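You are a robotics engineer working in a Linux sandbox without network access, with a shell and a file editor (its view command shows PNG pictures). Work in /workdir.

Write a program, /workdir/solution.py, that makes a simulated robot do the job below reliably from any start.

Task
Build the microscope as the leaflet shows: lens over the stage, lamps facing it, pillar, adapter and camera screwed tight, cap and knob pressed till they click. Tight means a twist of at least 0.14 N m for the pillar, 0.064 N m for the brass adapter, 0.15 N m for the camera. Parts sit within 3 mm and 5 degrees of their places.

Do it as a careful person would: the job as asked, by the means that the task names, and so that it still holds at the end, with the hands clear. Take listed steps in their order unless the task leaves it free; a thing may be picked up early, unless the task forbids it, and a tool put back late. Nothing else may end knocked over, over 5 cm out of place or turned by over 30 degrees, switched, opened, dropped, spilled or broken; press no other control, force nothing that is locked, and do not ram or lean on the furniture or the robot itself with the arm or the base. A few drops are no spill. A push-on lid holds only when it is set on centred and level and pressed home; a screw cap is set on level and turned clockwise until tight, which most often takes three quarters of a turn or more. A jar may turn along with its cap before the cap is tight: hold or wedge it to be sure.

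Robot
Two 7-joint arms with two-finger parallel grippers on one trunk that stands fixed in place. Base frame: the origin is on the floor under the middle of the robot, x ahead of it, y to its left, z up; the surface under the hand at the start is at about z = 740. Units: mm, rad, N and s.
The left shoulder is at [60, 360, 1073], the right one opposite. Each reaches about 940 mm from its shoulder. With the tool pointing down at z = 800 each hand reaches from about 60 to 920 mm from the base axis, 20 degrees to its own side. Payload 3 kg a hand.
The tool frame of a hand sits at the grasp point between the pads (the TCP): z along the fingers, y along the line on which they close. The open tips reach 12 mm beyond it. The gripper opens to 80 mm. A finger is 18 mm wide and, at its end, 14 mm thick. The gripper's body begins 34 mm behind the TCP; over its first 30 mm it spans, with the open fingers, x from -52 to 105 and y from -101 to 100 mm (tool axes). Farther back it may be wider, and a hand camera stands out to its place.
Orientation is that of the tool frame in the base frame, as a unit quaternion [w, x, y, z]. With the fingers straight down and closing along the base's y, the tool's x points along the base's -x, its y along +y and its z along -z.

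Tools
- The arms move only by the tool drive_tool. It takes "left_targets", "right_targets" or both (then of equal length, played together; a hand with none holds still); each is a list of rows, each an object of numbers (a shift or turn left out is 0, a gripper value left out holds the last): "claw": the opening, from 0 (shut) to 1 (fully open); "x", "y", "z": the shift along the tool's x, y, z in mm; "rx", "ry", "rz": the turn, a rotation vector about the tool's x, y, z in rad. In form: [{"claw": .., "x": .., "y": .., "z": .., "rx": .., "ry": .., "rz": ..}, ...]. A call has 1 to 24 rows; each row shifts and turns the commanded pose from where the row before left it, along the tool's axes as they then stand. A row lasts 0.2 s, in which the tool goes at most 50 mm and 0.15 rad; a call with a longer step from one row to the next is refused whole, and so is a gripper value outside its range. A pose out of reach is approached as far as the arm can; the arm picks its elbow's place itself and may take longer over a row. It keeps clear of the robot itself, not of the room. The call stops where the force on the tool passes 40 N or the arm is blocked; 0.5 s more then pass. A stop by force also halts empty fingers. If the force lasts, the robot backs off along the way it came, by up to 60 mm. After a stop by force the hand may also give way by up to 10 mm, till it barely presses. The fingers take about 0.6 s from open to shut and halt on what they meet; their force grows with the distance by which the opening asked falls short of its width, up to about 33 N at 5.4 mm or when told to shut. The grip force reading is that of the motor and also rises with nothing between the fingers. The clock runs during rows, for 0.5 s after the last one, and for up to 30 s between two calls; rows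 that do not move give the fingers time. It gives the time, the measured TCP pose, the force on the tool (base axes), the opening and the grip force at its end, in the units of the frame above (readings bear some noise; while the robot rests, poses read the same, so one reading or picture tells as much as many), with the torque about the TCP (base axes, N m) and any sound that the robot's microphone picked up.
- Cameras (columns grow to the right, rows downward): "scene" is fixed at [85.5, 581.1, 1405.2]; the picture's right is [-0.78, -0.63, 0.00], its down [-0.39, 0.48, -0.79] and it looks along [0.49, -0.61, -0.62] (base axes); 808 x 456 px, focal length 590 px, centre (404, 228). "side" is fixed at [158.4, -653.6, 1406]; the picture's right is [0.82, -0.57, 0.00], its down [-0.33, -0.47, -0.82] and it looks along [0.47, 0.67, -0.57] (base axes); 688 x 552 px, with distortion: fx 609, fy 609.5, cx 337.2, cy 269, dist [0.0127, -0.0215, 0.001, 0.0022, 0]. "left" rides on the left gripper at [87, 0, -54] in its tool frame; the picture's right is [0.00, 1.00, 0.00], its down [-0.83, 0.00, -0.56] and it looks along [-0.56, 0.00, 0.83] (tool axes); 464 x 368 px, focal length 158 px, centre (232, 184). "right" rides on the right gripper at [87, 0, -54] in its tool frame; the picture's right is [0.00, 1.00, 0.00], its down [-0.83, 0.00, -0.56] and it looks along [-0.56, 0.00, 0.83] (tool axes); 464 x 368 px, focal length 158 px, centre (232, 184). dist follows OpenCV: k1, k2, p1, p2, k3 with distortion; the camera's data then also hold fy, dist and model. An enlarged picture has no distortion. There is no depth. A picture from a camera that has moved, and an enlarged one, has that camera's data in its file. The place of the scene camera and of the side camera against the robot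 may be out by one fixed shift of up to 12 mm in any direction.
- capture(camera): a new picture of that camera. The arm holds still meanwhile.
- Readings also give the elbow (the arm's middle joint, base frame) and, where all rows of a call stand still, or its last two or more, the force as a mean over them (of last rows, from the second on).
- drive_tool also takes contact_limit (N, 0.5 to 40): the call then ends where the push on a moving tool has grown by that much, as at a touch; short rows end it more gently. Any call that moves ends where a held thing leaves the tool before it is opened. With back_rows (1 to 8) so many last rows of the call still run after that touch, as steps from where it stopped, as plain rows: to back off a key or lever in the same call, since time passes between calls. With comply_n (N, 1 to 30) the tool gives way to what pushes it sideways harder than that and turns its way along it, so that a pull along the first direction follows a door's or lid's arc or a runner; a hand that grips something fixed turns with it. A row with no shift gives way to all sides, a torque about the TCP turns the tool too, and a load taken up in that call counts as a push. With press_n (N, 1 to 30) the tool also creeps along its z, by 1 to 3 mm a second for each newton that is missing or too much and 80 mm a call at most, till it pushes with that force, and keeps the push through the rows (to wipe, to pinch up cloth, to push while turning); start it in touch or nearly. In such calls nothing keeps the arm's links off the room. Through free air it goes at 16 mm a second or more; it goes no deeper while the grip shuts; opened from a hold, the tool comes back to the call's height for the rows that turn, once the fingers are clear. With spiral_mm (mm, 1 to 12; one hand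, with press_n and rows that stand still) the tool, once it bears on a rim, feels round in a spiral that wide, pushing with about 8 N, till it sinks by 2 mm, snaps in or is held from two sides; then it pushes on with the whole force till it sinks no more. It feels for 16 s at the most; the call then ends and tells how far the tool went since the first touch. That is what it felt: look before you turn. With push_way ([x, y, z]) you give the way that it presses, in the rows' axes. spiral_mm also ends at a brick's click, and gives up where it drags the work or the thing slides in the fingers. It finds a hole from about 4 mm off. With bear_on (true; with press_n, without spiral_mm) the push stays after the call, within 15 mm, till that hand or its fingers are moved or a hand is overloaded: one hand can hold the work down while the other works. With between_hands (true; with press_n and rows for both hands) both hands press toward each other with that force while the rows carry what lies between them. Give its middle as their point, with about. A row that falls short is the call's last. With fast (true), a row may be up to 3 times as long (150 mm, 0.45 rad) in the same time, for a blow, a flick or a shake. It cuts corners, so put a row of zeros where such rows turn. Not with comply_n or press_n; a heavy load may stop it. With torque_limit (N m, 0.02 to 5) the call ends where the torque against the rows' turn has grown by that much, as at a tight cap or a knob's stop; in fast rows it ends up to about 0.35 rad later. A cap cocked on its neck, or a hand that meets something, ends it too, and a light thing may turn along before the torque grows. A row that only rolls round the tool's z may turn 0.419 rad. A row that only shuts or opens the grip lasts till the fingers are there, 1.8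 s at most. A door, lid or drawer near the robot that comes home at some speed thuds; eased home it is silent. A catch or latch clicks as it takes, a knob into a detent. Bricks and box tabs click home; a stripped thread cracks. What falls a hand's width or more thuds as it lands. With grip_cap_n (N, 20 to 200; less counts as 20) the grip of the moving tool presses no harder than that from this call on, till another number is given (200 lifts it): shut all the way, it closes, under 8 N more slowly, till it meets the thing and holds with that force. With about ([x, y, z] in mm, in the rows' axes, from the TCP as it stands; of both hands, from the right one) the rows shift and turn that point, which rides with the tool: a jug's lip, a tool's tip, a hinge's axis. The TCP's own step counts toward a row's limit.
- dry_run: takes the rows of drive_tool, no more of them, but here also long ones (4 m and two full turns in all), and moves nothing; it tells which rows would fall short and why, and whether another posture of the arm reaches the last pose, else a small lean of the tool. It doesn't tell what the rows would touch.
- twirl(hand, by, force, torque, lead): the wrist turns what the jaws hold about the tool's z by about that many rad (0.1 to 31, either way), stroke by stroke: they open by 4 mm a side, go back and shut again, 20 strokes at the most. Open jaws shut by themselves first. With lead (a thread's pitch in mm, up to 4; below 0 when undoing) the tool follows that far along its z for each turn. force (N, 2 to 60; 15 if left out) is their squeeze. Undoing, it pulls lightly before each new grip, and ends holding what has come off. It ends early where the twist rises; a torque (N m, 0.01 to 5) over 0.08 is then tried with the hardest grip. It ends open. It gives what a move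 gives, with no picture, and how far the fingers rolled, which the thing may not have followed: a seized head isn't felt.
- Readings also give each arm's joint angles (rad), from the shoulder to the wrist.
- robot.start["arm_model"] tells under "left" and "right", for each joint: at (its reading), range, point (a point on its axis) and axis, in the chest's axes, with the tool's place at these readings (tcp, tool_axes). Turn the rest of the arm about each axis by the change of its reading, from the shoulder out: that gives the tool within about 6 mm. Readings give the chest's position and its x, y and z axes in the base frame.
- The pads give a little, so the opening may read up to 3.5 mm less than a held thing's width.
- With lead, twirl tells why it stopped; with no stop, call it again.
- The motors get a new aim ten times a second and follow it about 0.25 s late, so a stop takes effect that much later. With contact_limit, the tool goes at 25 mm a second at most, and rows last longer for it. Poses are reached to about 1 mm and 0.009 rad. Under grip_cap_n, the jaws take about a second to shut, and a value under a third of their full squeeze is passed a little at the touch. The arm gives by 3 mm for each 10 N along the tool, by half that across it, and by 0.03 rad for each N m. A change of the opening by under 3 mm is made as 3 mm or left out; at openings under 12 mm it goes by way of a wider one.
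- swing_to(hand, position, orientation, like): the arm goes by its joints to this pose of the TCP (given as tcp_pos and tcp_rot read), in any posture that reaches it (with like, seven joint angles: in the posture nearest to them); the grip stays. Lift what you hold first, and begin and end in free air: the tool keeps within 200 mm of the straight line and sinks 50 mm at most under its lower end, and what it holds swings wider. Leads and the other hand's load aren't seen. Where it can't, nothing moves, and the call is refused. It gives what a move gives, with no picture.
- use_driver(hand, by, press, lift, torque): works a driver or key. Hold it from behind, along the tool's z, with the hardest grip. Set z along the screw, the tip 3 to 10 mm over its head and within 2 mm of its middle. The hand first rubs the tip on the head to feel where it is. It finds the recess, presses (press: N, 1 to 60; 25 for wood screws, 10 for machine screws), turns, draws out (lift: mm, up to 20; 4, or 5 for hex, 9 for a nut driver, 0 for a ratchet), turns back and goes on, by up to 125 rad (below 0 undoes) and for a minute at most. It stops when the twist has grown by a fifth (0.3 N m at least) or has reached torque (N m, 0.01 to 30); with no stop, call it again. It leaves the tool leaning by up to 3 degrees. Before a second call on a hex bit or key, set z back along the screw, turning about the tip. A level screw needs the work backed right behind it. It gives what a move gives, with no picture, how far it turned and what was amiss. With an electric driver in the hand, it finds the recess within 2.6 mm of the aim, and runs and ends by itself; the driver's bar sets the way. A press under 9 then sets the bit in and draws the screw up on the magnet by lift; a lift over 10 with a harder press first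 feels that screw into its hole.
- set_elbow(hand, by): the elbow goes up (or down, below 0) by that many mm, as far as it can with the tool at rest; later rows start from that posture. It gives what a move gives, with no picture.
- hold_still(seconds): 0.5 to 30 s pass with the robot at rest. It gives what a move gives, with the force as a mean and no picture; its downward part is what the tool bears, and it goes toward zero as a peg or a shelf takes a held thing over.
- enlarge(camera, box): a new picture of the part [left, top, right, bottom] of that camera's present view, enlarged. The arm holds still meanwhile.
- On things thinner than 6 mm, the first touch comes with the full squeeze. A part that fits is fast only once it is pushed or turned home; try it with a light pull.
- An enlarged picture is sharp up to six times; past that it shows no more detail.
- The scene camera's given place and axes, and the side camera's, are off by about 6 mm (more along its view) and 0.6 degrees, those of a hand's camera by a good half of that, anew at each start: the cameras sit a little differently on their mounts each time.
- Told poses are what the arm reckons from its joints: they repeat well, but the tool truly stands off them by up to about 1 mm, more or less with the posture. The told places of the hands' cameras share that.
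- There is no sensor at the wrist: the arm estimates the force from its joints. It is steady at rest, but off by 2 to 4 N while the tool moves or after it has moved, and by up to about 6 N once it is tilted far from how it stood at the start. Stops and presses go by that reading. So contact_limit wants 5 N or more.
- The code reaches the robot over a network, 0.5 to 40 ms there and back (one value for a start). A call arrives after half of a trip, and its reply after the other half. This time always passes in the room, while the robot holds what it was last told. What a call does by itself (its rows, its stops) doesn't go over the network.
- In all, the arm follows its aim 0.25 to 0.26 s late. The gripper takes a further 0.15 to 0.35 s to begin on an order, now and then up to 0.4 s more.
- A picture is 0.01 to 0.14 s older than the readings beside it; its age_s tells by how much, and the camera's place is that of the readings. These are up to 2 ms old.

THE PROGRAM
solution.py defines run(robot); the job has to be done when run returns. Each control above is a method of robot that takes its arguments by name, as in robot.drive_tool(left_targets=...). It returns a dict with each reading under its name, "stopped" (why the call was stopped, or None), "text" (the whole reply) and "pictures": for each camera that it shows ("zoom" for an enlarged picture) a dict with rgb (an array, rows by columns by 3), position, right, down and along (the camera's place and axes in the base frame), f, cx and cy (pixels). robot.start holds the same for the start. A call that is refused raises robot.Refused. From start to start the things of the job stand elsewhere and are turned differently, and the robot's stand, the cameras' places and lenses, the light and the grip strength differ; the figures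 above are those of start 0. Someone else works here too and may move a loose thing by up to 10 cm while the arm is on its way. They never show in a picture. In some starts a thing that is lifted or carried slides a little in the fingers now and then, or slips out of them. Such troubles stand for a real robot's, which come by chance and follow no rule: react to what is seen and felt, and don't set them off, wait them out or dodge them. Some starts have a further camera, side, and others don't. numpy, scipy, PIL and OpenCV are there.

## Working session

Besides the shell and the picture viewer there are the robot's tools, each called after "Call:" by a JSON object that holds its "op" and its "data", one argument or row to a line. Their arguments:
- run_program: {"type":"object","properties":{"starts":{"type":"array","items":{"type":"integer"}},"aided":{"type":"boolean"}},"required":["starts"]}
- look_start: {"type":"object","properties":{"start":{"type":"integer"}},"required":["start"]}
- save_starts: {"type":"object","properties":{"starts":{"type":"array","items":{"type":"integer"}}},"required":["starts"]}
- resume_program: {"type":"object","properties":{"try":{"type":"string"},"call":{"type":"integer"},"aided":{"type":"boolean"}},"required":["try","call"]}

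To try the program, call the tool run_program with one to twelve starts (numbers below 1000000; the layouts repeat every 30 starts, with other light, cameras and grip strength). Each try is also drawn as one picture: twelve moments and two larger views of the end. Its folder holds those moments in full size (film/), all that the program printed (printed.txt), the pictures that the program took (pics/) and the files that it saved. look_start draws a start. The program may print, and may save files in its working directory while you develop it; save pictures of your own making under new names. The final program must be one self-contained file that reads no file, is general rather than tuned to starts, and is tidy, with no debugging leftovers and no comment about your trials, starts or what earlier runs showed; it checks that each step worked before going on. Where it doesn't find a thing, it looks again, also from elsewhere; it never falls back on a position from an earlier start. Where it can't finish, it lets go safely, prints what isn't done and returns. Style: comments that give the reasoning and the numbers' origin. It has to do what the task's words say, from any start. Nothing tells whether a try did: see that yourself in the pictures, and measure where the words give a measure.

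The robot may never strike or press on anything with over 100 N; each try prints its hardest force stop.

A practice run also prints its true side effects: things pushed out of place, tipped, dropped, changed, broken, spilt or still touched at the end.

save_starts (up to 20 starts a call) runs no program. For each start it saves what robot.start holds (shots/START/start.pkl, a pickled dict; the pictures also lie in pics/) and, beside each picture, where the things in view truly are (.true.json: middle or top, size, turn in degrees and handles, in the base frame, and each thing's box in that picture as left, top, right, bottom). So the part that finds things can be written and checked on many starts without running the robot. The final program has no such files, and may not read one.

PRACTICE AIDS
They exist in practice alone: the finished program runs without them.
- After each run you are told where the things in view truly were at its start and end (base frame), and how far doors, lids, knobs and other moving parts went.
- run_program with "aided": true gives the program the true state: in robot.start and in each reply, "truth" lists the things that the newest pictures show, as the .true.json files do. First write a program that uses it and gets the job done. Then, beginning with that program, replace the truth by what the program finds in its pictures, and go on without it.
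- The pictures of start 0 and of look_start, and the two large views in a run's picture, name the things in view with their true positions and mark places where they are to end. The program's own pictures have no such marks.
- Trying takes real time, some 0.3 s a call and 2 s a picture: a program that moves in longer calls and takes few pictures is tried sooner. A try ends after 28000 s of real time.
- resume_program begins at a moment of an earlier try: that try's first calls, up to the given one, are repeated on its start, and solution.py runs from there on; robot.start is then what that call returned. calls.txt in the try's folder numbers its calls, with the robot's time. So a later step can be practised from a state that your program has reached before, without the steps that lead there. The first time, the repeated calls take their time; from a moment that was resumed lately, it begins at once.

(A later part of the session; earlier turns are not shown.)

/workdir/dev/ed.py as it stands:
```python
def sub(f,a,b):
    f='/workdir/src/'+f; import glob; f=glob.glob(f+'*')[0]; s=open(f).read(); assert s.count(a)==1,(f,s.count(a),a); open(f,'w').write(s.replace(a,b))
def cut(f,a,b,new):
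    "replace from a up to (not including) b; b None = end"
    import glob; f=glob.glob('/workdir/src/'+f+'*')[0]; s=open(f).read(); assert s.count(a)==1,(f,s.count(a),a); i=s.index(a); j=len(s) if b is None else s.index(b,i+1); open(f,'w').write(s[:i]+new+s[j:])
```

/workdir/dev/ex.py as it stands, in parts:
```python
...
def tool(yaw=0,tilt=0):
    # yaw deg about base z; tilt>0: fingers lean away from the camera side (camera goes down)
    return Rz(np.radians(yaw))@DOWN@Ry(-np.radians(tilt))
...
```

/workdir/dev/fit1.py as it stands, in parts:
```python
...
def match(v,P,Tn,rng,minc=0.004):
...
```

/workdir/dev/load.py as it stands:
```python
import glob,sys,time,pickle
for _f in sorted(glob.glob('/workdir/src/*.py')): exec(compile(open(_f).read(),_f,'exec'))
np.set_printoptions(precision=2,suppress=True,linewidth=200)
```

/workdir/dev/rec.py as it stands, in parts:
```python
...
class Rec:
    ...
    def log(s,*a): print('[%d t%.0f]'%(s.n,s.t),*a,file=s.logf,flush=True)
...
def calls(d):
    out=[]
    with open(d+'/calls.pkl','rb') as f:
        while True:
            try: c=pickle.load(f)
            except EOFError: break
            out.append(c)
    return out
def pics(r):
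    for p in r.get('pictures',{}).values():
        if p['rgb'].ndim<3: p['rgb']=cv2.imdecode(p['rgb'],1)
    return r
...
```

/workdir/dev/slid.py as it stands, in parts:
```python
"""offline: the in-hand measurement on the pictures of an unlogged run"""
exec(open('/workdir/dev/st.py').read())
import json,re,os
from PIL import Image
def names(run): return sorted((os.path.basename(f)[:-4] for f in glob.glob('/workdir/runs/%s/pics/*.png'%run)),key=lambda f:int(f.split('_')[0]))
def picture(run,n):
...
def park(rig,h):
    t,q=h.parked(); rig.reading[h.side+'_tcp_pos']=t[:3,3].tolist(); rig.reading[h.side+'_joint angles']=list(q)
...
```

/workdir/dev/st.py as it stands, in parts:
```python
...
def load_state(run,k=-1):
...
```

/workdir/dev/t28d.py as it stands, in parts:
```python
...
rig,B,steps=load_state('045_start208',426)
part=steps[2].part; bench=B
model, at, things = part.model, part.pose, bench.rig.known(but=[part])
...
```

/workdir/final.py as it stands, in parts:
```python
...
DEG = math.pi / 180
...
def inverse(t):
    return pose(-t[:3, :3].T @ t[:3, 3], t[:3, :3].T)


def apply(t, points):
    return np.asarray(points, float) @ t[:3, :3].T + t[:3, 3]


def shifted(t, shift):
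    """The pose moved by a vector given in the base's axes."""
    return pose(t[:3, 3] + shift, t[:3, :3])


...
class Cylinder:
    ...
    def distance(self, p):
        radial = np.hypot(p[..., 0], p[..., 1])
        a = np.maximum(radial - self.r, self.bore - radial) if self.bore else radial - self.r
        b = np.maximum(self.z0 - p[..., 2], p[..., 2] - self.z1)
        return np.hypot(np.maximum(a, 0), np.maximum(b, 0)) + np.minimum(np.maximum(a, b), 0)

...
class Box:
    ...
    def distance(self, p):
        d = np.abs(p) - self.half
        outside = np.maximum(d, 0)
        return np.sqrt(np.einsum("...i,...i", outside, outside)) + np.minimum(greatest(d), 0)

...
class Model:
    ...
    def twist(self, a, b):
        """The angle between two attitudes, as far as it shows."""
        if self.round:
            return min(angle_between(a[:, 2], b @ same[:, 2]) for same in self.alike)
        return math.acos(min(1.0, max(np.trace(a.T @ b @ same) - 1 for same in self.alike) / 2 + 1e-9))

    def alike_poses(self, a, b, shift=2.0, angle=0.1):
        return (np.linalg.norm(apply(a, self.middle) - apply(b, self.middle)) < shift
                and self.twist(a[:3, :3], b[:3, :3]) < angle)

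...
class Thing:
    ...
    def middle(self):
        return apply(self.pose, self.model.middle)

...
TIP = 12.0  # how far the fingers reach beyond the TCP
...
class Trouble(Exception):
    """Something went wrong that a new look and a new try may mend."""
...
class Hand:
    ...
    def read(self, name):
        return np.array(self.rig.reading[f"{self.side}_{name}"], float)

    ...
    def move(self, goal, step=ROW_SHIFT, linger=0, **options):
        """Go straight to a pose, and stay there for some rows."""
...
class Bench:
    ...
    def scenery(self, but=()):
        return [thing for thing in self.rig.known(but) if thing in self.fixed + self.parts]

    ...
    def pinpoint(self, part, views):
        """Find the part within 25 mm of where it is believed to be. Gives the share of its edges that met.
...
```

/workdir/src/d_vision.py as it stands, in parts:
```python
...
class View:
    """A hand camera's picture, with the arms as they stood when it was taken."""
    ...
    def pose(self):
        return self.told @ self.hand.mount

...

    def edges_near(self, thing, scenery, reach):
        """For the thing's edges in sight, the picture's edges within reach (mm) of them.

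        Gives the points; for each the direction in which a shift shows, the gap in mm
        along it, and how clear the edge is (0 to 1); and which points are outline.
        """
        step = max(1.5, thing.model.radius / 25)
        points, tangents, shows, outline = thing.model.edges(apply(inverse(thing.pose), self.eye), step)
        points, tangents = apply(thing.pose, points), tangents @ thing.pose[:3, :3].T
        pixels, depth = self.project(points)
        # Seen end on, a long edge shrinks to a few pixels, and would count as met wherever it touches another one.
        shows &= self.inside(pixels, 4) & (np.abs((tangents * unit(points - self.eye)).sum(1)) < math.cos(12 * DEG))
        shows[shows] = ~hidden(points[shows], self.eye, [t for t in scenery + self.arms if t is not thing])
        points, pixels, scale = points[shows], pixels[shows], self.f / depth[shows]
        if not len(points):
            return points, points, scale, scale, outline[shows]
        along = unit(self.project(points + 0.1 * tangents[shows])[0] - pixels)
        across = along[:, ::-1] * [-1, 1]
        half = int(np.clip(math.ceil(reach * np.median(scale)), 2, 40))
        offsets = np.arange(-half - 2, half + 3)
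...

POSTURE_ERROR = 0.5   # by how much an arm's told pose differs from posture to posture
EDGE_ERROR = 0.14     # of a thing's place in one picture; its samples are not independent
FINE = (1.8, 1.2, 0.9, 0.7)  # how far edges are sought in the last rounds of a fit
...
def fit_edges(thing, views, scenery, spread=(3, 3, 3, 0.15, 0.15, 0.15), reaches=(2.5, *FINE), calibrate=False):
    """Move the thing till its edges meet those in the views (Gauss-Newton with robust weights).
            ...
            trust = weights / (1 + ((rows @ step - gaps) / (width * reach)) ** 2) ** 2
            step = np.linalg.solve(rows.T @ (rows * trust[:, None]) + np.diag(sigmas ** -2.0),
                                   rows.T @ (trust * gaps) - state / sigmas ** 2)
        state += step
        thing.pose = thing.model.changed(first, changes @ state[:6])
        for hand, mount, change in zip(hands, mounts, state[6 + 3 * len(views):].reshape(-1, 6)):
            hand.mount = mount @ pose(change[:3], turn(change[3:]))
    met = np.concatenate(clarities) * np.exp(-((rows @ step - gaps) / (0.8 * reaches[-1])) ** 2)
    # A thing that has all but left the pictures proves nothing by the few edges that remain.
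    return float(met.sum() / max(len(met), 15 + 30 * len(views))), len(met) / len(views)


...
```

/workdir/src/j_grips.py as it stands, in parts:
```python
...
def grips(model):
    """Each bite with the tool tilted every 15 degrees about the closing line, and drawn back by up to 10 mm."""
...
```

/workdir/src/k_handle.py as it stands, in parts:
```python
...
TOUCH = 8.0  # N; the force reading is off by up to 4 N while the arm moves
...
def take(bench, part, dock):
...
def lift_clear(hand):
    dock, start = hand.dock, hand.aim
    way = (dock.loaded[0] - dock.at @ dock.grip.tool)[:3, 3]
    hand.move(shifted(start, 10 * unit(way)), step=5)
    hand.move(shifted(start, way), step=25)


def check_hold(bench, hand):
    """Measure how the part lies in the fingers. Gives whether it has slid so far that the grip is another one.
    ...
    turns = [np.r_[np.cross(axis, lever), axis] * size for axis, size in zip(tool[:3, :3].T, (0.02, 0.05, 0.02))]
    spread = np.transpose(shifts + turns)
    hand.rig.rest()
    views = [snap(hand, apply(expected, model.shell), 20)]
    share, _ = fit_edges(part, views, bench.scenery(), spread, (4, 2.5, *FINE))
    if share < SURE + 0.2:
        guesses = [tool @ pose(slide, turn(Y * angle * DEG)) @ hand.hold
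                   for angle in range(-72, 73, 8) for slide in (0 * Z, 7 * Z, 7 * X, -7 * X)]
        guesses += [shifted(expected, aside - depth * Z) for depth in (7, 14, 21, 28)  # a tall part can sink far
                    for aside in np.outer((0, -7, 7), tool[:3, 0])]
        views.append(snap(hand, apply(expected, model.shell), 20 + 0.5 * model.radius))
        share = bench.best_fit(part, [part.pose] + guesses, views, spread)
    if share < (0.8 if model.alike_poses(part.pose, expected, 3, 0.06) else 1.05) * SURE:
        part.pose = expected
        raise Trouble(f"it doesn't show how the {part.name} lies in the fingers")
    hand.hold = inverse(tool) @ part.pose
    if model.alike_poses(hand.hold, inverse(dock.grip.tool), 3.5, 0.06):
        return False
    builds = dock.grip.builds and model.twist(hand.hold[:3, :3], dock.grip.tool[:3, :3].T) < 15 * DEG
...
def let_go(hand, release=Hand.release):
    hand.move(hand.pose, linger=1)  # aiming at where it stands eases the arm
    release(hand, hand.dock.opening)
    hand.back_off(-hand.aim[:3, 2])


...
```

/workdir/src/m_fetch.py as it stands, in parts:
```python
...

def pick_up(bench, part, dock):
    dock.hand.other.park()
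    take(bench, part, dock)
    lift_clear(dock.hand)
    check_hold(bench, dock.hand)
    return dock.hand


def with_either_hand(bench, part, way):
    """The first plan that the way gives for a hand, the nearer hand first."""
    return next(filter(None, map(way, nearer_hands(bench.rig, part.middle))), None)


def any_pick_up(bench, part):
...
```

```bash
cd /workdir; nproc; python3 - <<'E'
exec(open('/workdir/dev/ed.py').read())
sub('m_','''def pick_up(bench, part, dock):
    dock.hand.other.park()
    take(bench, part, dock)
    lift_clear(dock.hand)
    check_hold(bench, dock.hand)
    return dock.hand
''','''def pick_up(bench, part, dock):
    """A tall part that has slid by most of the lift hangs from the fingertips, so it is set down to be taken anew."""
    hand = dock.hand
    hand.other.park()
    take(bench, part, dock)
    lift_clear(hand)
    if check_hold(bench, hand) and part.model.alike_poses(part.pose, dock.at, 12):
        height = part.middle[2] - apply(dock.at, part.model.middle)[2]
        hand.move(shifted(hand.aim, -height * Z), step=2, contact_limit=0.75 * TOUCH)
        let_go(hand)
        raise Trouble(f"the {part.name} has stayed behind at the lift")
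    return hand
''')
E
ls runs | grep -E '^05[3-6]' | tr '\n' ' '; grep -E "check_hold|take |locate" runs/056_start*/log.txt | head -30
```

```text
2
053_start256 054_start257 055_start257 056_start600 056_start602 056_start603 056_start605 056_start607 056_start611 056_start618 056_start620 056_start622 056_start624 056_start626 056_start628 runs/056_start600/log.txt:[101 t143] locate disc [492.6 125.7 762.3] t1 -> 
runs/056_start600/log.txt:[101 t143] take disc [492.6 125.7 762.3] t1 l tilt0 z18 lean1 yaw4 o14 c0.0
runs/056_start600/log.txt:[112 t158]    ~ check_hold disc [0.1 0.1 0.5] [ 0.1  0.4 -0. ] 0.94
runs/056_start600/log.txt:[116 t162]    ~ check_hold disc [-0.2 -0.1 -0.6] [0.1 0.2 0. ] 0.94
runs/056_start600/log.txt:[119 t164]    ~ check_hold disc [ 0.3 -0.1  0.1] [-0. -0. -0.] 0.89
runs/056_start600/log.txt:[152 t207] locate lamp [749.7 -29.3 754.8] t96 -> 
runs/056_start600/log.txt:[152 t207] take lamp [749.7 -29.3 754.8] t96 r tilt-60 z30 lean20 yaw-28 o14 c1.5
runs/056_start600/log.txt:[164 t227]    ~ check_hold lamp [-0.3  0.5  0.2] [ 0.1 -0.1 -0.1] 0.83
runs/056_start600/log.txt:[181 t252] locate lamp [ 622.6 -161.5  756.5] t90 -> 
runs/056_start600/log.txt:[181 t252] take lamp [ 622.6 -161.5  756.5] t90 r tilt90 z23 lean1 yaw-210 o14 c0.0
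runs/056_start600/log.txt:[192 t267]    ~ check_hold lamp [ 0.3  0.5 -0.1] [0.2 0.  0.1] 0.75
runs/056_start600/log.txt:[196 t271]    ~ check_hold lamp [-0.5 -0.1 -0.3] [-0.  -0.1  0. ] 0.85
runs/056_start600/log.txt:[197 t272] take lamp [589.8 -14.8 894. ] t34 l tilt0 z55 lean35 yaw-165 o14 c1.4
runs/056_start600/log.txt:[215 t300]    ~ check_hold lamp [-0.3  0.1 -0.7] [-0.2 -0.  -0. ] 0.90
runs/056_start600/log.txt:[218 t302]    ~ check_hold lamp [-0.   0.2 -0.2] [ 0.3 -0.1  0. ] 0.94
runs/056_start600/log.txt:[244 t332] locate lamp [ 716.8 -376.5  770.3] t0 -> 
runs/056_start600/log.txt:[244 t332] take lamp [ 716.8 -376.5  770.3] t0 r tilt0 z55 lean0 yaw-68 o14 c0.0
runs/056_start600/log.txt:[255 t349]    ~ check_hold lamp [-0.2 -0.2  0. ] [-0.  -0.2  0.1] 0.93
runs/056_start600/log.txt:[259 t355]    ~ check_hold lamp [-0.   0.1  0.3] [ 0.6 -0.1  0.4] 0.88
runs/056_start600/log.txt:[262 t357]    ~ check_hold lamp [-0.5  0.2  0.2] [-0.2  0.3 -0. ] 0.91
runs/056_start600/log.txt:[287 t387] locate knob [579. 209. 758.] t2 -> 
runs/056_start600/log.txt:[287 t387] take knob [579. 209. 758.] t2 l tilt0 z21 lean2 yaw15 o14 c0.2
runs/056_start600/log.txt:[299 t407]    ~ check_hold knob [-0.6  0.5 -0.3] [0.2 0.4 0. ] 0.90
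runs/056_start600/log.txt:[303 t415]    ~ check_hold knob [-0.5  0.7  0.6] [ 0.  -0.   0.1] 0.94
runs/056_start600/log.txt:[306 t417]    ~ check_hold knob [-0.1 -0.1 -0.1] [-0.1 -0.   0. ] 0.95
runs/056_start600/log.txt:[332 t453] locate lens [ 726.8 -148.6  783.9] t0 -> 
runs/056_start600/log.txt:[332 t453] take lens [ 726.8 -148.6  783.9] t0 r tilt0 z68 lean0 yaw-0 o14 c0.0
runs/056_start600/log.txt:[343 t470]    ~ check_hold lens [ 0.1  0.2 -0.2] [ 0.1 -0.5 -0. ] 0.79
runs/056_start600/log.txt:[357 t488] locate lens [ 622.  -180.6  784. ] t0 -> 
runs/056_start600/log.txt:[367 t505] locate pillar [692.1 115.7 837.4] t0 -> 
```

```bash
cd /workdir; python3 - <<'E'
exec(open('/workdir/dev/ed.py').read())
sub('k_','''        guesses += [shifted(expected, aside - depth * Z) for depth in (7, 14, 21, 28)  # a tall part can sink far
                    for aside in np.outer((0, -7, 7), tool[:3, 0])]
''','''        sunk = [shifted(expected, -depth * Z) for depth in (10, 15, 20, 25, 30)]  # as far as the fingertips reach it
        guesses += [at for at in sunk if model.distance(apply(inverse(at) @ tool, [TIP * Z]))[0] < 2]
''')
E
python3 dev/slid.py | cut -c1-170
cat > dev/reg_edges.py <<'E'
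"""old against new edge rule, on logged runs"""
exec(open('/workdir/dev/st.py').read())
import re,inspect as I,textwrap
new=View.edges_near
src=open('/workdir/src/d_vision.py').read(); a=src.index('    def edges_near'); b=src.index('POSTURE_ERROR = ')
exec(textwrap.dedent(src[a:b]).replace('12 * DEG','0 * DEG')); old=edges_near
for run in sys.argv[1:]:
    C=[c for c in calls('/workdir/runs/'+run)[1:] if 'refused' not in c[2]]
    def vs_at(rig,lo,hi):
        out=[]
        for n,(name,a,r) in enumerate(C[:hi],1):
            rig.reading.update(r)
            if n>=lo and name in('enlarge','capture'): out.append(View(list(pics(r)['pictures'].values())[0],rig.hands[a['camera']=='right']))
        return out
    for l in open('/workdir/runs/%s/log.txt'%run):
        if m:=re.match(r'\[(\d+) t\d+\] take (.*?) \[.*\] t\d+ (.) tilt(-?\d+) z(-?\d+)',l): took=m.groups()
        if m:=re.match(r'\[(\d+) t\d+\] +~ check_hold (.*?) \[',l):
            n=int(m.group(1)); rig,B,steps=load_state(run,n); part=[p for p in B.parts if p.name==m.group(2) and p not in B.fixed]
            if not part: continue
            part=part[0]; part.astray=False
            vs=vs_at(rig,n,n); h=vs[0].hand; res=[]
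            for g in grips(part.model):
                if g.tilt==int(took[3]) and abs(g.tool[2,3]-int(took[4]))<0.6:
                    r=[]
                    for f in (old,new):
                        View.edges_near=f; part.pose=h.pose@inverse(g.tool); r.append((fit_edges(part,vs,B.scenery(),(2,2,2,.03,.03,.03),(4,2.5,*FINE)),part.pose))
                    res.append(r)
            if res:
                (s0,p0),(s1,p1)=max(res,key=lambda r:r[0][0][0]); m_=part.model
                print('H',part.name.replace(' ','_'),'%.2f %.2f %d %d %.2f %.2f'%(s0[0],s1[0],s0[1],s1[1],math.dist(apply(p0,m_.middle),apply(p1,m_.middle)),np.degrees(m_.twist(p0[:3,:3],p1[:3,:3]))),run,n,flush=True)
        if m:=re.match(r'\[(\d+) t\d+\] locate (.*?) \[(.*?)\] t(\d+)',l):
            n=int(m.group(1)); rig,B,steps=load_state(run,n); mid=np.array(m.group(3).split(),float)
            part=min((p for p in B.parts if p.name==m.group(2)),key=lambda p:1e9 if p.pose is None else math.dist(p.middle,mid))
            if part.pose is None or math.dist(part.middle,mid)>15: continue
            vs=vs_at(rig,n-8,n)[-2:]; first=part.pose; r=[]; part.astray=False; m_=part.model
            for f in (old,new):
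                View.edges_near=f; part.pose=first; rig.random=np.random.default_rng(0); r.append((B.pinpoint(part,vs),part.pose))
            (s0,p0),(s1,p1)=r
            print('L',part.name.replace(' ','_'),'%.2f %.2f 0 0 %.2f %.2f'%(s0,s1,math.dist(apply(p0,m_.middle),apply(p1,m_.middle)),np.degrees(m_.twist(p0[:3,:3],p1[:3,:3]))),run,n,flush=True)
E
export OMP_NUM_THREADS=1 OPENBLAS_NUM_THREADS=1
(timeout 480 python3 dev/reg_edges.py 056_start600 056_start602 056_start603 056_start605 056_start607 056_start611 > /tmp/r1.txt 2>&1 &
timeout 480 python3 dev/reg_edges.py 056_start618 056_start620 056_start622 056_start624 056_start626 056_start628 > /tmp/r2.txt 2>&1; wait)
cat /tmp/r1.txt /tmp/r2.txt | python3 -c "
import sys,collections,numpy as np
D=collections.defaultdict(list)
for l in sys.stdin:
    w=l.split()
    if w and w[0] in 'HL' and len(w)==10:
        v=list(map(float,w[2:8])); D[w[0],w[1]].append(v)
        if v[1]<v[0]-0.05 or v[4]>0.8 or v[5]>1.5: print(l,end='')
    else: print(l,end='')
for k,v in sorted(D.items()): v=np.array(v); print(k,len(v),'mean',v.mean(0).round(2),'min',v.min(0)[:4],'max',v.max(0)[4:])
"
```

```text
062_start367 gauge (0.8410012426375528, 336.4) [array([ 1.8, -1.5,  0.9]), array([-1.7, -1.5, -4.4])]
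062_start367 (439, 440) slid True shift at grip [-1.2 -0.2 31.7] twist 0.3 builds True views 2 share 0.75 n116 over board 0.4
062_start367 (439, 440) slid True shift at grip [-1.  -0.2 31.7] twist 0.3 builds True views 2 share 0.75 n117 over board 0.4
062_start367 (439, 440) slid True shift at grip [-0.9 -0.2 31.5] twist 0.2 builds True views 2 share 0.75 n117 over board 0.6
062_start367 (439, 440) slid True shift at grip [-1.  -0.2 31.6] twist 0.5 builds True views 2 share 0.75 n116 over board 0.5
062_start367 (439, 440) slid True shift at grip [-1.  -0.2 31.6] twist 0.2 builds True views 2 share 0.76 n115 over board 0.5
062_start367 (439, 440) slid True shift at grip [-0.8 -0.2 31.5] twist 0.3 builds True views 2 share 0.75 n116 over board 0.6
062_start354 gauge (0.8585597847672681, 334.3) [array([-1.9, -0.4,  9.2]), array([-1.5,  1.2, -2.9])]
062_start354 (532, 533) slid True shift at grip [ 1.4  0.1 10.9] twist 0.6 builds True views 2 share 0.79 n111 over board 20.3
062_start354 (532, 533) slid True shift at grip [ 1.   0.1 11. ] twist 0.9 builds True views 2 share 0.80 n112 over board 20.2
062_start354 (532, 533) slid True shift at grip [ 1.4  0.1 10.8] twist 0.8 builds True views 2 share 0.79 n112 over board 20.4
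062_start354 (532, 533) slid True shift at grip [ 0.8  0.1 11.1] twist 0.3 builds True views 2 share 0.80 n112 over board 20.2
062_start354 (532, 533) slid True shift at grip [ 0.8  0.2 11. ] twist 0.6 builds True views 2 share 0.80 n112 over board 20.2
062_start354 (532, 533) slid True shift at grip [ 1.5  0.1 10.8] twist 0.9 builds True views 2 share 0.80 n112 over board 20.4
062_start348 gauge (0.83011675676476, 332.4) [array([1.2, 0.3, 4.5]), array([ 2.4, -0.7,  2.8])]
062_start348 (624, 625) slid False shift at grip [0.1 1.5 0.7] twist 0.6 builds True views 2 share 0.73 n113 over board 31.8
062_start348 (624, 625) slid False shift at grip [0.5 1.6 0.6] twist 0.6 builds True views 2 share 0.74 n112 over board 31.9
062_start348 (624, 625) slid False shift at grip [0.6 1.6 0.5] twist 0.4 builds True views 2 share 0.73 n113 over board 32.0
062_start348 (624, 625) slid False shift at grip [0.  1.6 0.7] twist 0.6 builds True views 2 share 0.74 n112 over board 31.8
062_start348 (624, 625) slid False shift at grip [0.1 1.6 0.7] twist 0.8 builds True views 2 share 0.74 n112 over board 31.8
062_start348 (624, 625) slid False shift at grip [0.1 1.6 0.7] twist 0.6 builds True views 2 share 0.74 n112 over board 31.8
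062_start354 (644, 644) slid False shift at grip [-0.7  0.1  0.3] twist 0.2 builds True views 1 share 0.85 n106 over board 31.0
062_start354 (644, 644) slid False shift at grip [0.3 0.1 0.4] twist 0.6 builds True views 1 share 0.86 n107 over board 30.8
062_start354 (644, 644) slid False shift at grip [0.5 0.1 0.1] twist 0.4 builds True views 1 share 0.86 n107 over board 31.1
062_start354 (644, 644) slid False shift at grip [-0.3  0.1  0.2] twist 0.2 builds True views 1 share 0.86 n106 over board 31.1
062_start354 (644, 644) slid False shift at grip [0.3 0.1 0.1] twist 0.7 builds True views 1 share 0.86 n107 over board 31.1
062_start354 (644, 644) slid False shift at grip [-0.9  0.1  0.4] twist 0.2 builds True views 1 share 0.83 n106 over board 30.8
L lamp 0.72 0.80 0 0 1.04 7.39 056_start602 141
H lamp 0.83 0.75 135 76 0.16 0.30 056_start605 240
H lamp 0.78 0.71 131 72 0.38 0.52 056_start605 245
('H', 'adapter') 35 mean [  0.87   0.87 191.34 190.77   0.     0.  ] min [  0.82   0.82 175.   167.  ] max [0.04 0.05]
('H', 'camera') 35 mean [  0.75   0.75 167.23 167.03   0.     0.  ] min [  0.66   0.66 161.   161.  ] max [0.06 0.13]
('H', 'cap') 35 mean [ 0.93  0.93 59.   59.    0.    0.  ] min [ 0.89  0.89 48.   48.  ] max [0. 0.]
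('H', 'disc') 36 mean [  0.91   0.91 288.75 288.75   0.     0.  ] min [  0.79   0.79 283.   283.  ] max [0. 0.]
('H', 'focus_arm') 33 mean [  0.71   0.72 280.85 280.45   0.     0.  ] min [  0.63   0.63 174.   172.  ] max [0.02 0.01]
('H', 'knob') 41 mean [  0.85   0.85 101.34 101.34   0.     0.  ] min [ 0.6  0.6 69.  69. ] max [0. 0.]
('H', 'lamp') 95 mean [8.6000e-01 8.6000e-01 1.1681e+02 1.0936e+02 5.0000e-02 5.0000e-02] min [ 0.6   0.57 96.   71.  ] max [0.53 0.76]
('H', 'lens') 46 mean [  0.79   0.79 313.85 312.83   0.     0.  ] min [  0.72   0.72 179.   177.  ] max [0.04 0.07]
('H', 'pillar') 34 mean [  0.81   0.81 118.82 118.82   0.     0.  ] min [  0.7   0.7 113.  113. ] max [0. 0.]
('H', 'sleeve') 33 mean [8.7000e-01 8.6000e-01 2.4900e+02 2.2894e+02 2.0000e-02 2.0000e-02] min [  0.82   0.82 238.   210.  ] max [0.05 0.05]
('L', 'adapter') 11 mean [0.83 0.83 0.   0.   0.   0.  ] min [0.8 0.8 0.  0. ] max [0. 0.]
('L', 'camera') 30 mean [0.82 0.82 0.   0.   0.   0.  ] min [0.71 0.71 0.   0.  ] max [0.02 0.02]
('L', 'cap') 11 mean [0.98 0.98 0.   0.   0.   0.02] min [0.92 0.92 0.   0.  ] max [0.02 0.13]
('L', 'disc') 12 mean [0.92 0.92 0.   0.   0.01 0.05] min [0.79 0.79 0.   0.  ] max [0.08 0.58]
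('L', 'focus_arm') 16 mean [0.69 0.69 0.   0.   0.   0.01] min [0.59 0.59 0.   0.  ] max [0.02 0.04]
('L', 'knob') 12 mean [0.88 0.88 0.   0.   0.07 0.03] min [0.78 0.78 0.   0.  ] max [0.32 0.24]
('L', 'lamp') 20 mean [0.8  0.8  0.   0.   0.06 0.41] min [0.72 0.74 0.   0.  ] max [1.04 7.39]
('L', 'lens') 28 mean [0.76 0.76 0.   0.   0.01 0.02] min [0.68 0.68 0.   0.  ] max [0.18 0.14]
('L', 'pillar') 12 mean [0.8 0.8 0.  0.  0.  0. ] min [0.71 0.71 0.   0.  ] max [0. 0.]
('L', 'sleeve') 11 mean [0.76 0.76 0.   0.   0.01 0.01] min [0.66 0.66 0.   0.  ] max [0.06 0.11]
```

```bash
cd /workdir; grep -h -B1 "slipped out" runs/0[3-6]*/log.txt | grep -v '^--' | cut -c1-190 | tail -70; grep -n "===== pillar" runs/056_start*/log.txt | head -12
```

```text
[110 t157]    ! l [492.1 123.9 807. ] F [-2. -1. -1.] w0.3 stopped (left hand): the held thing left the tool; the commanded pose  
[110 t157] Trouble: the disc slipped out of the left hand.
[316 t526]    ! l [366.5 302.  808.8] F [ 1.  1. -1.] w10.9 stopped in row 2 (left hand): the held thing left the tool; the comman 
[316 t526] Trouble: the knob slipped out of the left hand.
[246 t409]    ! l [490.2 385.1 796.7] F [-1.  1.  0.] w0.0 stopped (left hand): the held thing left the tool; the commanded pose  
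[246 t409] Trouble: the knob slipped out of the left hand.
[449 t772]    ! l [499.9 199.5 906.2] F [-2. -1.  1.] w5.2 stopped (left hand): the held thing left the tool; the commanded pose  
[449 t772] Trouble: the focus arm slipped out of the left hand.
[113 t163]    ! l [489.7  64.1 830.2] F [-1. -0. -0.] w4.0 stopped (left hand): the held thing left the tool; the commanded pose  
[113 t163] Trouble: the disc slipped out of the left hand.
[640 t927]    ! r [572.  196.5 794.2] F [-0. -1. -1.] w14.0 stopped in row 1 (right hand): the held thing left the tool; the comma 
[640 t927] Trouble: the focus arm slipped out of the right hand.
[704 t1026]    ! l [526.4 242.1 808.4] F [ 1. -0. -2.] w0.0 stopped (left hand): the held thing left the tool; the commanded pose  
[704 t1026] Trouble: the focus arm slipped out of the left hand.
[243 t343]    ! l [ 686.  -116.5  809.6] F [-0. -1.  0.] w0.0 stopped in row 2 (left hand): the held thing left the tool; the comman 
[243 t343] Trouble: the lamp slipped out of the left hand.
[652 t981]    ! l [636.7 368.9 825.2] F [-0. -2. -2.] w5.8 stopped (left hand): the held thing left the tool; the commanded pose  
[652 t981] Trouble: the focus arm slipped out of the left hand.
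[1118 t1580]    ! r [627.3 -12.  932.5] F [-2. -2.  4.] w43.9 stopped in row 3 (right hand): the torque grew by the amount asked; th 
[1177 t1682] Trouble: the camera slipped out of the right hand.
[566 t847]    ! l [679.1 336.3 852.4] F [ 1.  0. -0.] w24.6 stopped in row 2 (left hand): the held thing left the tool; the comman 
[566 t847] Trouble: the sleeve slipped out of the left hand.
[842 t1450]    ! r [575.4 -89.4 820.6] F [-2.  3.  1.] w0.0 stopped (right hand): the held thing left the tool; the commanded pose 
[842 t1450] Trouble: the sleeve slipped out of the right hand.
[889 t1517]    ! r [609.2 115.9 998.3] F [-1.  2. -0.] w0.0 stopped in row 3 (right hand): the held thing left the tool; the comma heard: thud
[889 t1517] Trouble: the sleeve slipped out of the right hand.
[568 t840]    ! l [680.1 338.2 853.1] F [ 0.  2. -2.] w24.8 stopped in row 2 (left hand): the held thing left the tool; the comman 
[568 t840] Trouble: the sleeve slipped out of the left hand.
[834 t1222]    ! r [657.3 -54.  861.1] F [-0.  1. -0.] w0.0 stopped (right hand): the held thing left the tool; the commanded pose 
[834 t1222] Trouble: the lens slipped out of the right hand.
[740 t1046]    ! r [ 702.3 -195.5  977.3] F [ 0. -1. -2.] w2.1 stopped (right hand): the held thing left the tool; the commanded pose heard: thud
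[740 t1046] Trouble: the adapter slipped out of the right hand.
[214 t288]    ! r [ 364.7 -159.6  839.2] F [0. 1. 1.] w0.0 stopped (right hand): the held thing left the tool; the commanded pose 
[214 t288] Trouble: the lamp slipped out of the right hand.
[108 t152]    ! l [542.5 125.2 829.9] F [-1.  2. -1.] w46.8 stopped in row 2 (left hand): the held thing left the tool; the comman 
[108 t152] Trouble: the disc slipped out of the left hand.
[424 t581]    ! l [719.  -14.8 969.4] F [-2.  1. -0.] w0.0 stopped (left hand): the held thing left the tool; the commanded pose  
[424 t581] Trouble: the pillar slipped out of the left hand.
[175 t251]    ! r [ 545.9 -156.4  841.5] F [-1. -0. -0.] w48.9 stopped in row 3 (right hand): the held thing left the tool; the comma 
[175 t251] Trouble: the lamp slipped out of the right hand.
[657 t940]    ! l [517.3 211.1 794.3] F [1. 3. 1.] w0.0 stopped in row 1 (left hand): the held thing left the tool; the comman 
[657 t940] Trouble: the focus arm slipped out of the left hand.
[152 t200]    ! r [ 503.4 -145.3  818.7] F [ 1. -0.  0.] w0.0 stopped in row 2 (right hand): the held thing left the tool; the comma 
[152 t200] Trouble: the lamp slipped out of the right hand.
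[639 t922]    ! l [605.3 184.2 900.7] F [ 0. -3.  1.] w0.0 stopped (left hand): the held thing left the tool; the commanded pose  heard: thud
[639 t922] Trouble: the focus arm slipped out of the left hand.
[258 t358]    ! l [432.5 215.9 853.2] F [-1.  2.  0.] w0.0 stopped (left hand): the held thing left the tool; the commanded pose  
[258 t358] Trouble: the knob slipped out of the left hand.
[286 t393]    ! l [477.3 303.2 801.7] F [ 0.  1. -1.] w0.0 stopped (left hand): the held thing left the tool; the commanded pose  
[286 t393] Trouble: the knob slipped out of the left hand.
[563 t784]    ! l [670.6  35.9 968.1] F [ 2. -2.  2.] w14.8 stopped (left hand): the held thing left the tool; the commanded pose  
[563 t784] Trouble: the pillar slipped out of the left hand.
[374 t510]    ! l [692.7 117.1 935.8] F [ 0.  0. -0.] w15.8 stopped in row 1 (left hand): the held thing left the tool; the comman 
[374 t510] Trouble: the pillar slipped out of the left hand.
[446 t1598]    ! r [553.  -89.1 898.7] F [-1. -1. -1.] w0.0 stopped (right hand): the held thing left the tool; the commanded pose 
[446 t1598] Trouble: the camera slipped out of the right hand.
[603 t822]    ! l [667.8 105.4 921. ] F [2. 0. 0.] w15.3 stopped (left hand): the held thing left the tool; the commanded pose  heard: thud
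[603 t822] Trouble: the focus arm slipped out of the left hand.
[113 t162]    ! l [518.8 101.4 837.8] F [ 0.  0. -0.] w0.0 stopped (left hand): the held thing left the tool; the commanded pose  
[113 t162] Trouble: the disc slipped out of the left hand.
[365 t541]    ! l [593.6 215.3 936.1] F [1. 1. 2.] w15.2 stopped in row 1 (left hand): the held thing left the tool; the comman 
[365 t541] Trouble: the pillar slipped out of the left hand.
runs/056_start600/log.txt:73:[357 t488] ===== pillar cpu97
runs/056_start602/log.txt:68:[340 t463] ===== pillar cpu93
runs/056_start603/log.txt:74:[350 t497] ===== pillar cpu90
runs/056_start605/log.txt:73:[346 t509] ===== pillar cpu123
runs/056_start605/log.txt:79:[365 t541] ===== pillar cpu126
runs/056_start607/log.txt:87:[392 t538] ===== pillar cpu98
runs/056_start607/log.txt:103:[435 t592] ===== pillar cpu101
runs/056_start611/log.txt:56:[375 t490] ===== pillar cpu72
runs/056_start618/log.txt:70:[344 t479] ===== pillar cpu80
runs/056_start620/log.txt:84:[408 t574] ===== pillar cpu101
runs/056_start622/log.txt:74:[362 t503] ===== pillar cpu88
runs/056_start624/log.txt:71:[391 t519] ===== pillar cpu78
```

```bash
cd /workdir; for f in $(grep -l "pillar slipped out" runs/0[3-6]*/log.txt); do echo "## $f"; grep -B4 -A12 "pillar slipped out" $f | cut -c1-200; done; python3 dev/cl.py 056_start605 358 375 | cut -c1-260
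```

```text
## runs/044_start161/log.txt
[416 t571]    ~ glance pillar [-0.3 -0.5 -0.2] [-0.2 -0.1  0. ] 0.87
[423 t580]    ~ check_hold pillar [ 0.2 -0.   0. ] [-0.  -0.4 -0. ] 0.75
[423 t580] insert l pillar [742.7 114.5 868.2] t0
[424 t581]    ! l [719.  -14.8 969.4] F [-2.  1. -0.] w0.0 stopped (left hand): the held thing left the tool; the commanded pose  
[424 t581] Trouble: the pillar slipped out of the left hand.
[424 t581] ===== pillar cpu68
[424 t581] survey r
[433 t594]    ~ refit foot [0. 0. 0.] [0. 0. 0.] 0.43
[433 t594] search_around pillar [719.1 -15.1 902.6] t0
[448 t616] locate pillar [728.3 -16.  860.4] t0 -> 
[448 t616] take pillar [728.3 -16.  860.4] t0 r tilt0 z156 lean0 yaw-3 o14 c0.0
[453 t623]    ~ glance pillar [-0.2 -0.   0.2] [ 0.  0. -0.] 0.79
[460 t632]    ~ check_hold pillar [ 0.  -0.2  0.7] [-0.  -0.3  0. ] 0.73
[460 t632] insert r pillar [728.2 -16.  904.2] t0
[463 t634]    ~ check_hold pillar [-0.4  0.1  0.3] [-0.   0.3 -0.1] 0.74
[467 t639]    ~ check_hold pillar [-0.1  0.4 -0.6] [0.3 0.1 0.5] 0.82
[468 t639]    ~ refit foot [ 9.4 -6.5 -1.1] [-0.   0.   5.5] 0.87
## runs/048_start266/log.txt
[555 t774]    ~ glance pillar [ 0.6 -0.4  0.1] [-0. -0.  0.] 0.84
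[562 t782]    ~ check_hold pillar [ 0.3 -0.2 -0.6] [ 0.1 -0.2  0. ] 0.79
[562 t782] insert l pillar [693.1 165.3 868.5] t0
[563 t784]    ! l [670.6  35.9 968.1] F [ 2. -2.  2.] w14.8 stopped (left hand): the held thing left the tool; the commanded pose  
[563 t784] Trouble: the pillar slipped out of the left hand.
[563 t784] ===== pillar cpu117
[563 t784] survey l
[564 t787]    ! l [596.   95.4 935.1] F [ 1. -1.  2.] w0.0 stopped (left hand): the held thing left the tool; the commanded pose  
[569 t792]    ~ refit foot [-0.4 -0.6 -0. ] [-0. -0.  0.] 0.80
[569 t792] search_around pillar [670.8  35.5 900.7] t0
[584 t813] locate pillar [679.3 162.6 767.9] t96 -> 
[584 t813] take pillar [679.3 162.6 767.9] t96 l tilt60 z98 lean36 yaw-239 o14 c0.1
[588 t820]    ~ glance pillar [ 0.5  0.6 -0.2] [0.  0.  0.1] 0.89
[595 t828]    ~ check_hold pillar [0.6 0.2 0.1] [-0.  -0.1  0.1] 0.88
[595 t828] put_down l
[595 t828] REFUSED swing_to it found no way there; nothing moved
[669 t886]    ! l [620.7 178.4 845.5] F [-2.  0.  2.] w24.4 stopped in row 7 (left hand): the force on the tool changed by as much 
## runs/048_start270/log.txt
[364 t494] locate pillar [692.9 115.8 836.4] t0 -> 
[364 t494] take pillar [692.9 115.8 836.4] t0 l tilt0 z156 lean0 yaw-0 o14 c0.0
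[369 t503]    ~ glance pillar [-0.7  1.2 -0.3] [-0.2 -0.   0. ] 0.85
[374 t510]    ! l [692.7 117.1 935.8] F [ 0.  0. -0.] w15.8 stopped in row 1 (left hand): the held thing left the tool; the comman 
[374 t510] Trouble: the pillar slipped out of the left hand.
[374 t510] ===== pillar cpu83
[374 t510] survey r
[375 t512]    ! l [689.7 161.6 967.9] F [-0.  2.  0.] w0.0 stopped (left hand): the held thing left the tool; the commanded pose  
[383 t524]    ~ refit foot [ 0.3 -0.6 -0.2] [-0.  0. -0.] 0.83
[383 t524] search_around pillar [692.  117.1 869. ] t0
[402 t548] locate pillar [693.9 134.1 830.9] t13 -> 
[402 t548] take pillar [693.9 134.1 830.9] t13 l tilt0 z156 lean13 yaw5 o14 c0.0
[406 t553]    ~ glance pillar [ 0.3 -0.5  0.1] [-0.1  0.   0. ] 0.79
[414 t561]    ~ check_hold pillar [2.1 2.1 4.8] [-0.2  0.   0. ] 0.83
[414 t561] insert l pillar [695.6 135.2 879.5] t13
[417 t565]    ~ check_hold pillar [-0.4 -0.1 -0.3] [-0.   0.1  0. ] 0.81
[421 t569]    ~ check_hold pillar [-0.8  0.9  0.5] [ 0.2 -0.1  0.7] 0.83
## runs/056_start605/log.txt
[355 t523] locate pillar [593.1 214.4 836.9] t0 -> 
[355 t523] take pillar [593.1 214.4 836.9] t0 l tilt0 z156 lean0 yaw4 o14 c0.0
[360 t533]    ~ glance pillar [-0.3  0.5  0. ] [-0.2 -0.   0. ] 0.82
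[365 t541]    ! l [593.6 215.3 936.1] F [1. 1. 2.] w15.2 stopped in row 1 (left hand): the held thing left the tool; the comman 
[365 t541] Trouble: the pillar slipped out of the left hand.
[365 t541] ===== pillar cpu126
[365 t541] survey l
[366 t543]    ! l [569.4 193.5 939.5] F [1. 0. 0.] w0.0 stopped (left hand): the held thing left the tool; the commanded pose  
[371 t548]    ~ refit foot [ 0.1 -0.1  0.2] [-0.  0.  0.] 0.73
[371 t548] search_around pillar [593.5 215.  869.1] t0
[388 t570] locate pillar [583.3 202.8 838.9] t10 -> 
[388 t570] take pillar [583.3 202.8 838.9] t10 l tilt0 z156 lean10 yaw-6 o14 c0.0
[392 t578]    ~ glance pillar [-0.1 -0.3 -0.1] [ 0. -0. -0.] 0.83
[399 t586]    ~ check_hold pillar [ 0.3  0.1 -1. ] [-0.1 -0.4 -0.1] 0.85
[399 t586] insert l pillar [583.8 202.9 869.5] t10
[402 t589]    ~ check_hold pillar [-0.2  0.1 -0.9] [-0.   0.1  0. ] 0.80
[406 t594]    ~ check_hold pillar [-0.7 -0.2 -0.6] [-0.2  0.1  0. ] 0.79
358 swing l 0  | [594.3 215.  972.1] yaw94 ax [-0.6 -0. ] F [1. 1. 1.] T-0.11 w39.0  
359 hold_ l 0  | [594.3 215.  972. ] yaw94 ax [-0.6 -0. ] F [1. 1. 1.] T-0.09 w39.0  
361 drive l 1 x0.29 y0.69 | [593.4 215.4 972. ] yaw94 ax [-0.6 -0. ] F [1. 1. 0.] T-0.12 w39.0  
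362 drive l 2 y0.05 z68 conta=8.0 | [593.  214.5 903.9] yaw94 ax [-0.3 -0.2] F [-0.  1.  1.] T0.10 w39.0  
363 drive l 5 claw1.32 | [593.6 215.4 903.9] yaw94 ax [-0.3 -0.2] F [0. 1. 1.] T-0.02 w24.6  
364 drive l 2 x0.07 z-10 | [593.1 215.8 913.5] yaw94 ax [-0.3 -0.2] F [ 0.  0. -3.] T-0.06 w24.6  
365 drive l 1 x0.15 y-0.08 z-21.98 | [593.6 215.3 936.1] yaw94 ax [-0.3 -0.2] F [1. 1. 2.] T0.12 w15.2 row  the held thing left the tool; t
366 swing l 0  | [569.4 193.5 939.5] yaw74 ax [-0.2 -0.4] F [1. 0. 0.] T-0.19 w0.0 ft   the held thing left the tool; t
367 hold_ l 0  | [570.2 194.3 939.3] yaw74 ax [-0.2 -0.4] F [1. 0. 0.] T-0.24 w0.0  
369 swing l 0  | [450.1  52.5 932.7] yaw120 ax [ 0.1 -0.2] F [0. 2. 0.] T-0.04 w0.0  
370 hold_ l 0  | [450.3  52.8 932.6] yaw120 ax [-0.2 -0.2] F [0. 2. 0.] T-0.05 w0.0  
372 swing l 0  | [560.7 278.6 986.8] yaw27 ax [-3.5  7.1] F [ 1.  0. -1.] T-0.04 w0.0  
373 hold_ l 0  | [560.6 278.4 986.6] yaw28 ax [-3.5  7.1] F [ 1.  0. -1.] T-0.05 w0.0  
375 swing l 0  | [522.8 224.5 987.1] yaw83 ax [-7.7  0.9] F [1. 1. 0.] T-0.11 w0.0  
```

```bash
cd /workdir; cat > /tmp/w.py <<'E'
exec(open('/workdir/dev/st.py').read())
import re,os
D=collections.defaultdict(list)
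for d in sorted(glob.glob('/workdir/runs/04[6-9]_*')+glob.glob('/workdir/runs/05[0-6]_*')):
    if not os.path.exists(d+'/calls.pkl'): continue
    C=[c for c in calls(d)[1:] if 'refused' not in c[2]]
    takes=[(int(m.group(1)),m.group(2)) for l in open(d+'/log.txt') if (m:=re.match(r'\[(\d+) t\d+\] take (.*?) \[',l))]
    for side in('left','right'):
        w0=None
        for n,(name,a,r) in enumerate(C,1):
            rows=a.get(side+'_targets') or []; claws=[x['claw'] for x in rows if 'claw' in x]
            w=r.get(side+'_width')
            if claws:
                if w0 is not None and not lost: D[part].append((round(low-w0,1),round(w0,1),d[14:],at))
                w0=None
                if claws[-1]==0 and w>3: w0=low=w; lost=False; at=n; part=[t for t in takes if t[0]<=n][-1][1]
            elif w0 is not None and w is not None:
                lost|='left the tool' in (r.get('stopped') or '') or w<2
                low=min(low,w)
for k,v in D.items(): v.sort(); print(k,len(v),'widths',np.percentile([x[1] for x in v],[0,1,50,100]).round(1),v[:4])
E
timeout 500 python3 /tmp/w.py
```

```text
disc 52 widths [56.3 56.3 56.6 57. ] [(-0.4, 56.7, '047_start248', 106), (-0.4, 56.9, '052_start270', 109), (-0.4, 57.0, '052_start91', 108), (-0.2, 56.6, '046_start249', 108)]
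lamp 217 widths [17.  17.1 17.4 60.5] [(-0.5, 17.5, '047_start267', 199), (-0.4, 17.8, '052_start91', 170), (-0.3, 17.3, '047_start267', 179), (-0.3, 17.3, '056_start618', 215)]
knob 63 widths [20.2 20.3 20.9 21.3] [(-0.5, 21.3, '048_start266', 474), (-0.4, 21.1, '056_start626', 441), (-0.3, 20.7, '048_start256', 323), (-0.3, 20.8, '048_start254', 305)]
lens 97 widths [39.1 39.1 49.  49.7] [(-0.4, 49.0, '048_start256', 708), (-0.3, 49.4, '052_start175', 822), (-0.2, 49.0, '056_start602', 765), (-0.2, 49.6, '047_start240', 160)]
pillar 898 widths [24.1 24.3 24.8 25. ] [(-0.7, 24.7, '047_start267', 327), (-0.7, 25.0, '048_start254', 543), (-0.5, 24.8, '046_start245', 529), (-0.5, 24.8, '047_start261', 493)]
sleeve 51 widths [34.3 34.3 35.  35.5] [(-0.4, 35.5, '056_start605', 607), (-0.3, 34.6, '048_start255', 533), (-0.3, 34.9, '048_start254', 588), (-0.2, 34.6, '047_start298', 762)]
focus arm 64 widths [41.6 41.6 41.8 52. ] [(-0.4, 42.0, '048_start259', 589), (-0.2, 52.0, '046_start241', 676), (0.0, 41.6, '047_start248', 605), (0.0, 41.6, '048_start255', 577)]
camera 784 widths [43.4 43.4 43.8 44.5] [(-0.4, 44.1, '056_start605', 1207), (-0.4, 44.1, '056_start605', 1351), (-0.4, 44.1, '056_start605', 1368), (-0.3, 43.7, '047_start267', 1002)]
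cap 55 widths [28.3 28.3 28.8 29.4] [(-0.8, 29.2, '047_start258', 730), (-0.4, 29.2, '052_start270', 728), (-0.4, 29.2, '056_start600', 744), (-0.4, 29.2, '056_start628', 885)]
adapter 758 widths [32.5 32.6 33.  34. ] [(-0.6, 33.5, '046_start243', 829), (-0.4, 33.0, '048_start256', 980), (-0.4, 33.0, '050_start256', 236), (-0.4, 33.0, '052_start256', 783)]
```

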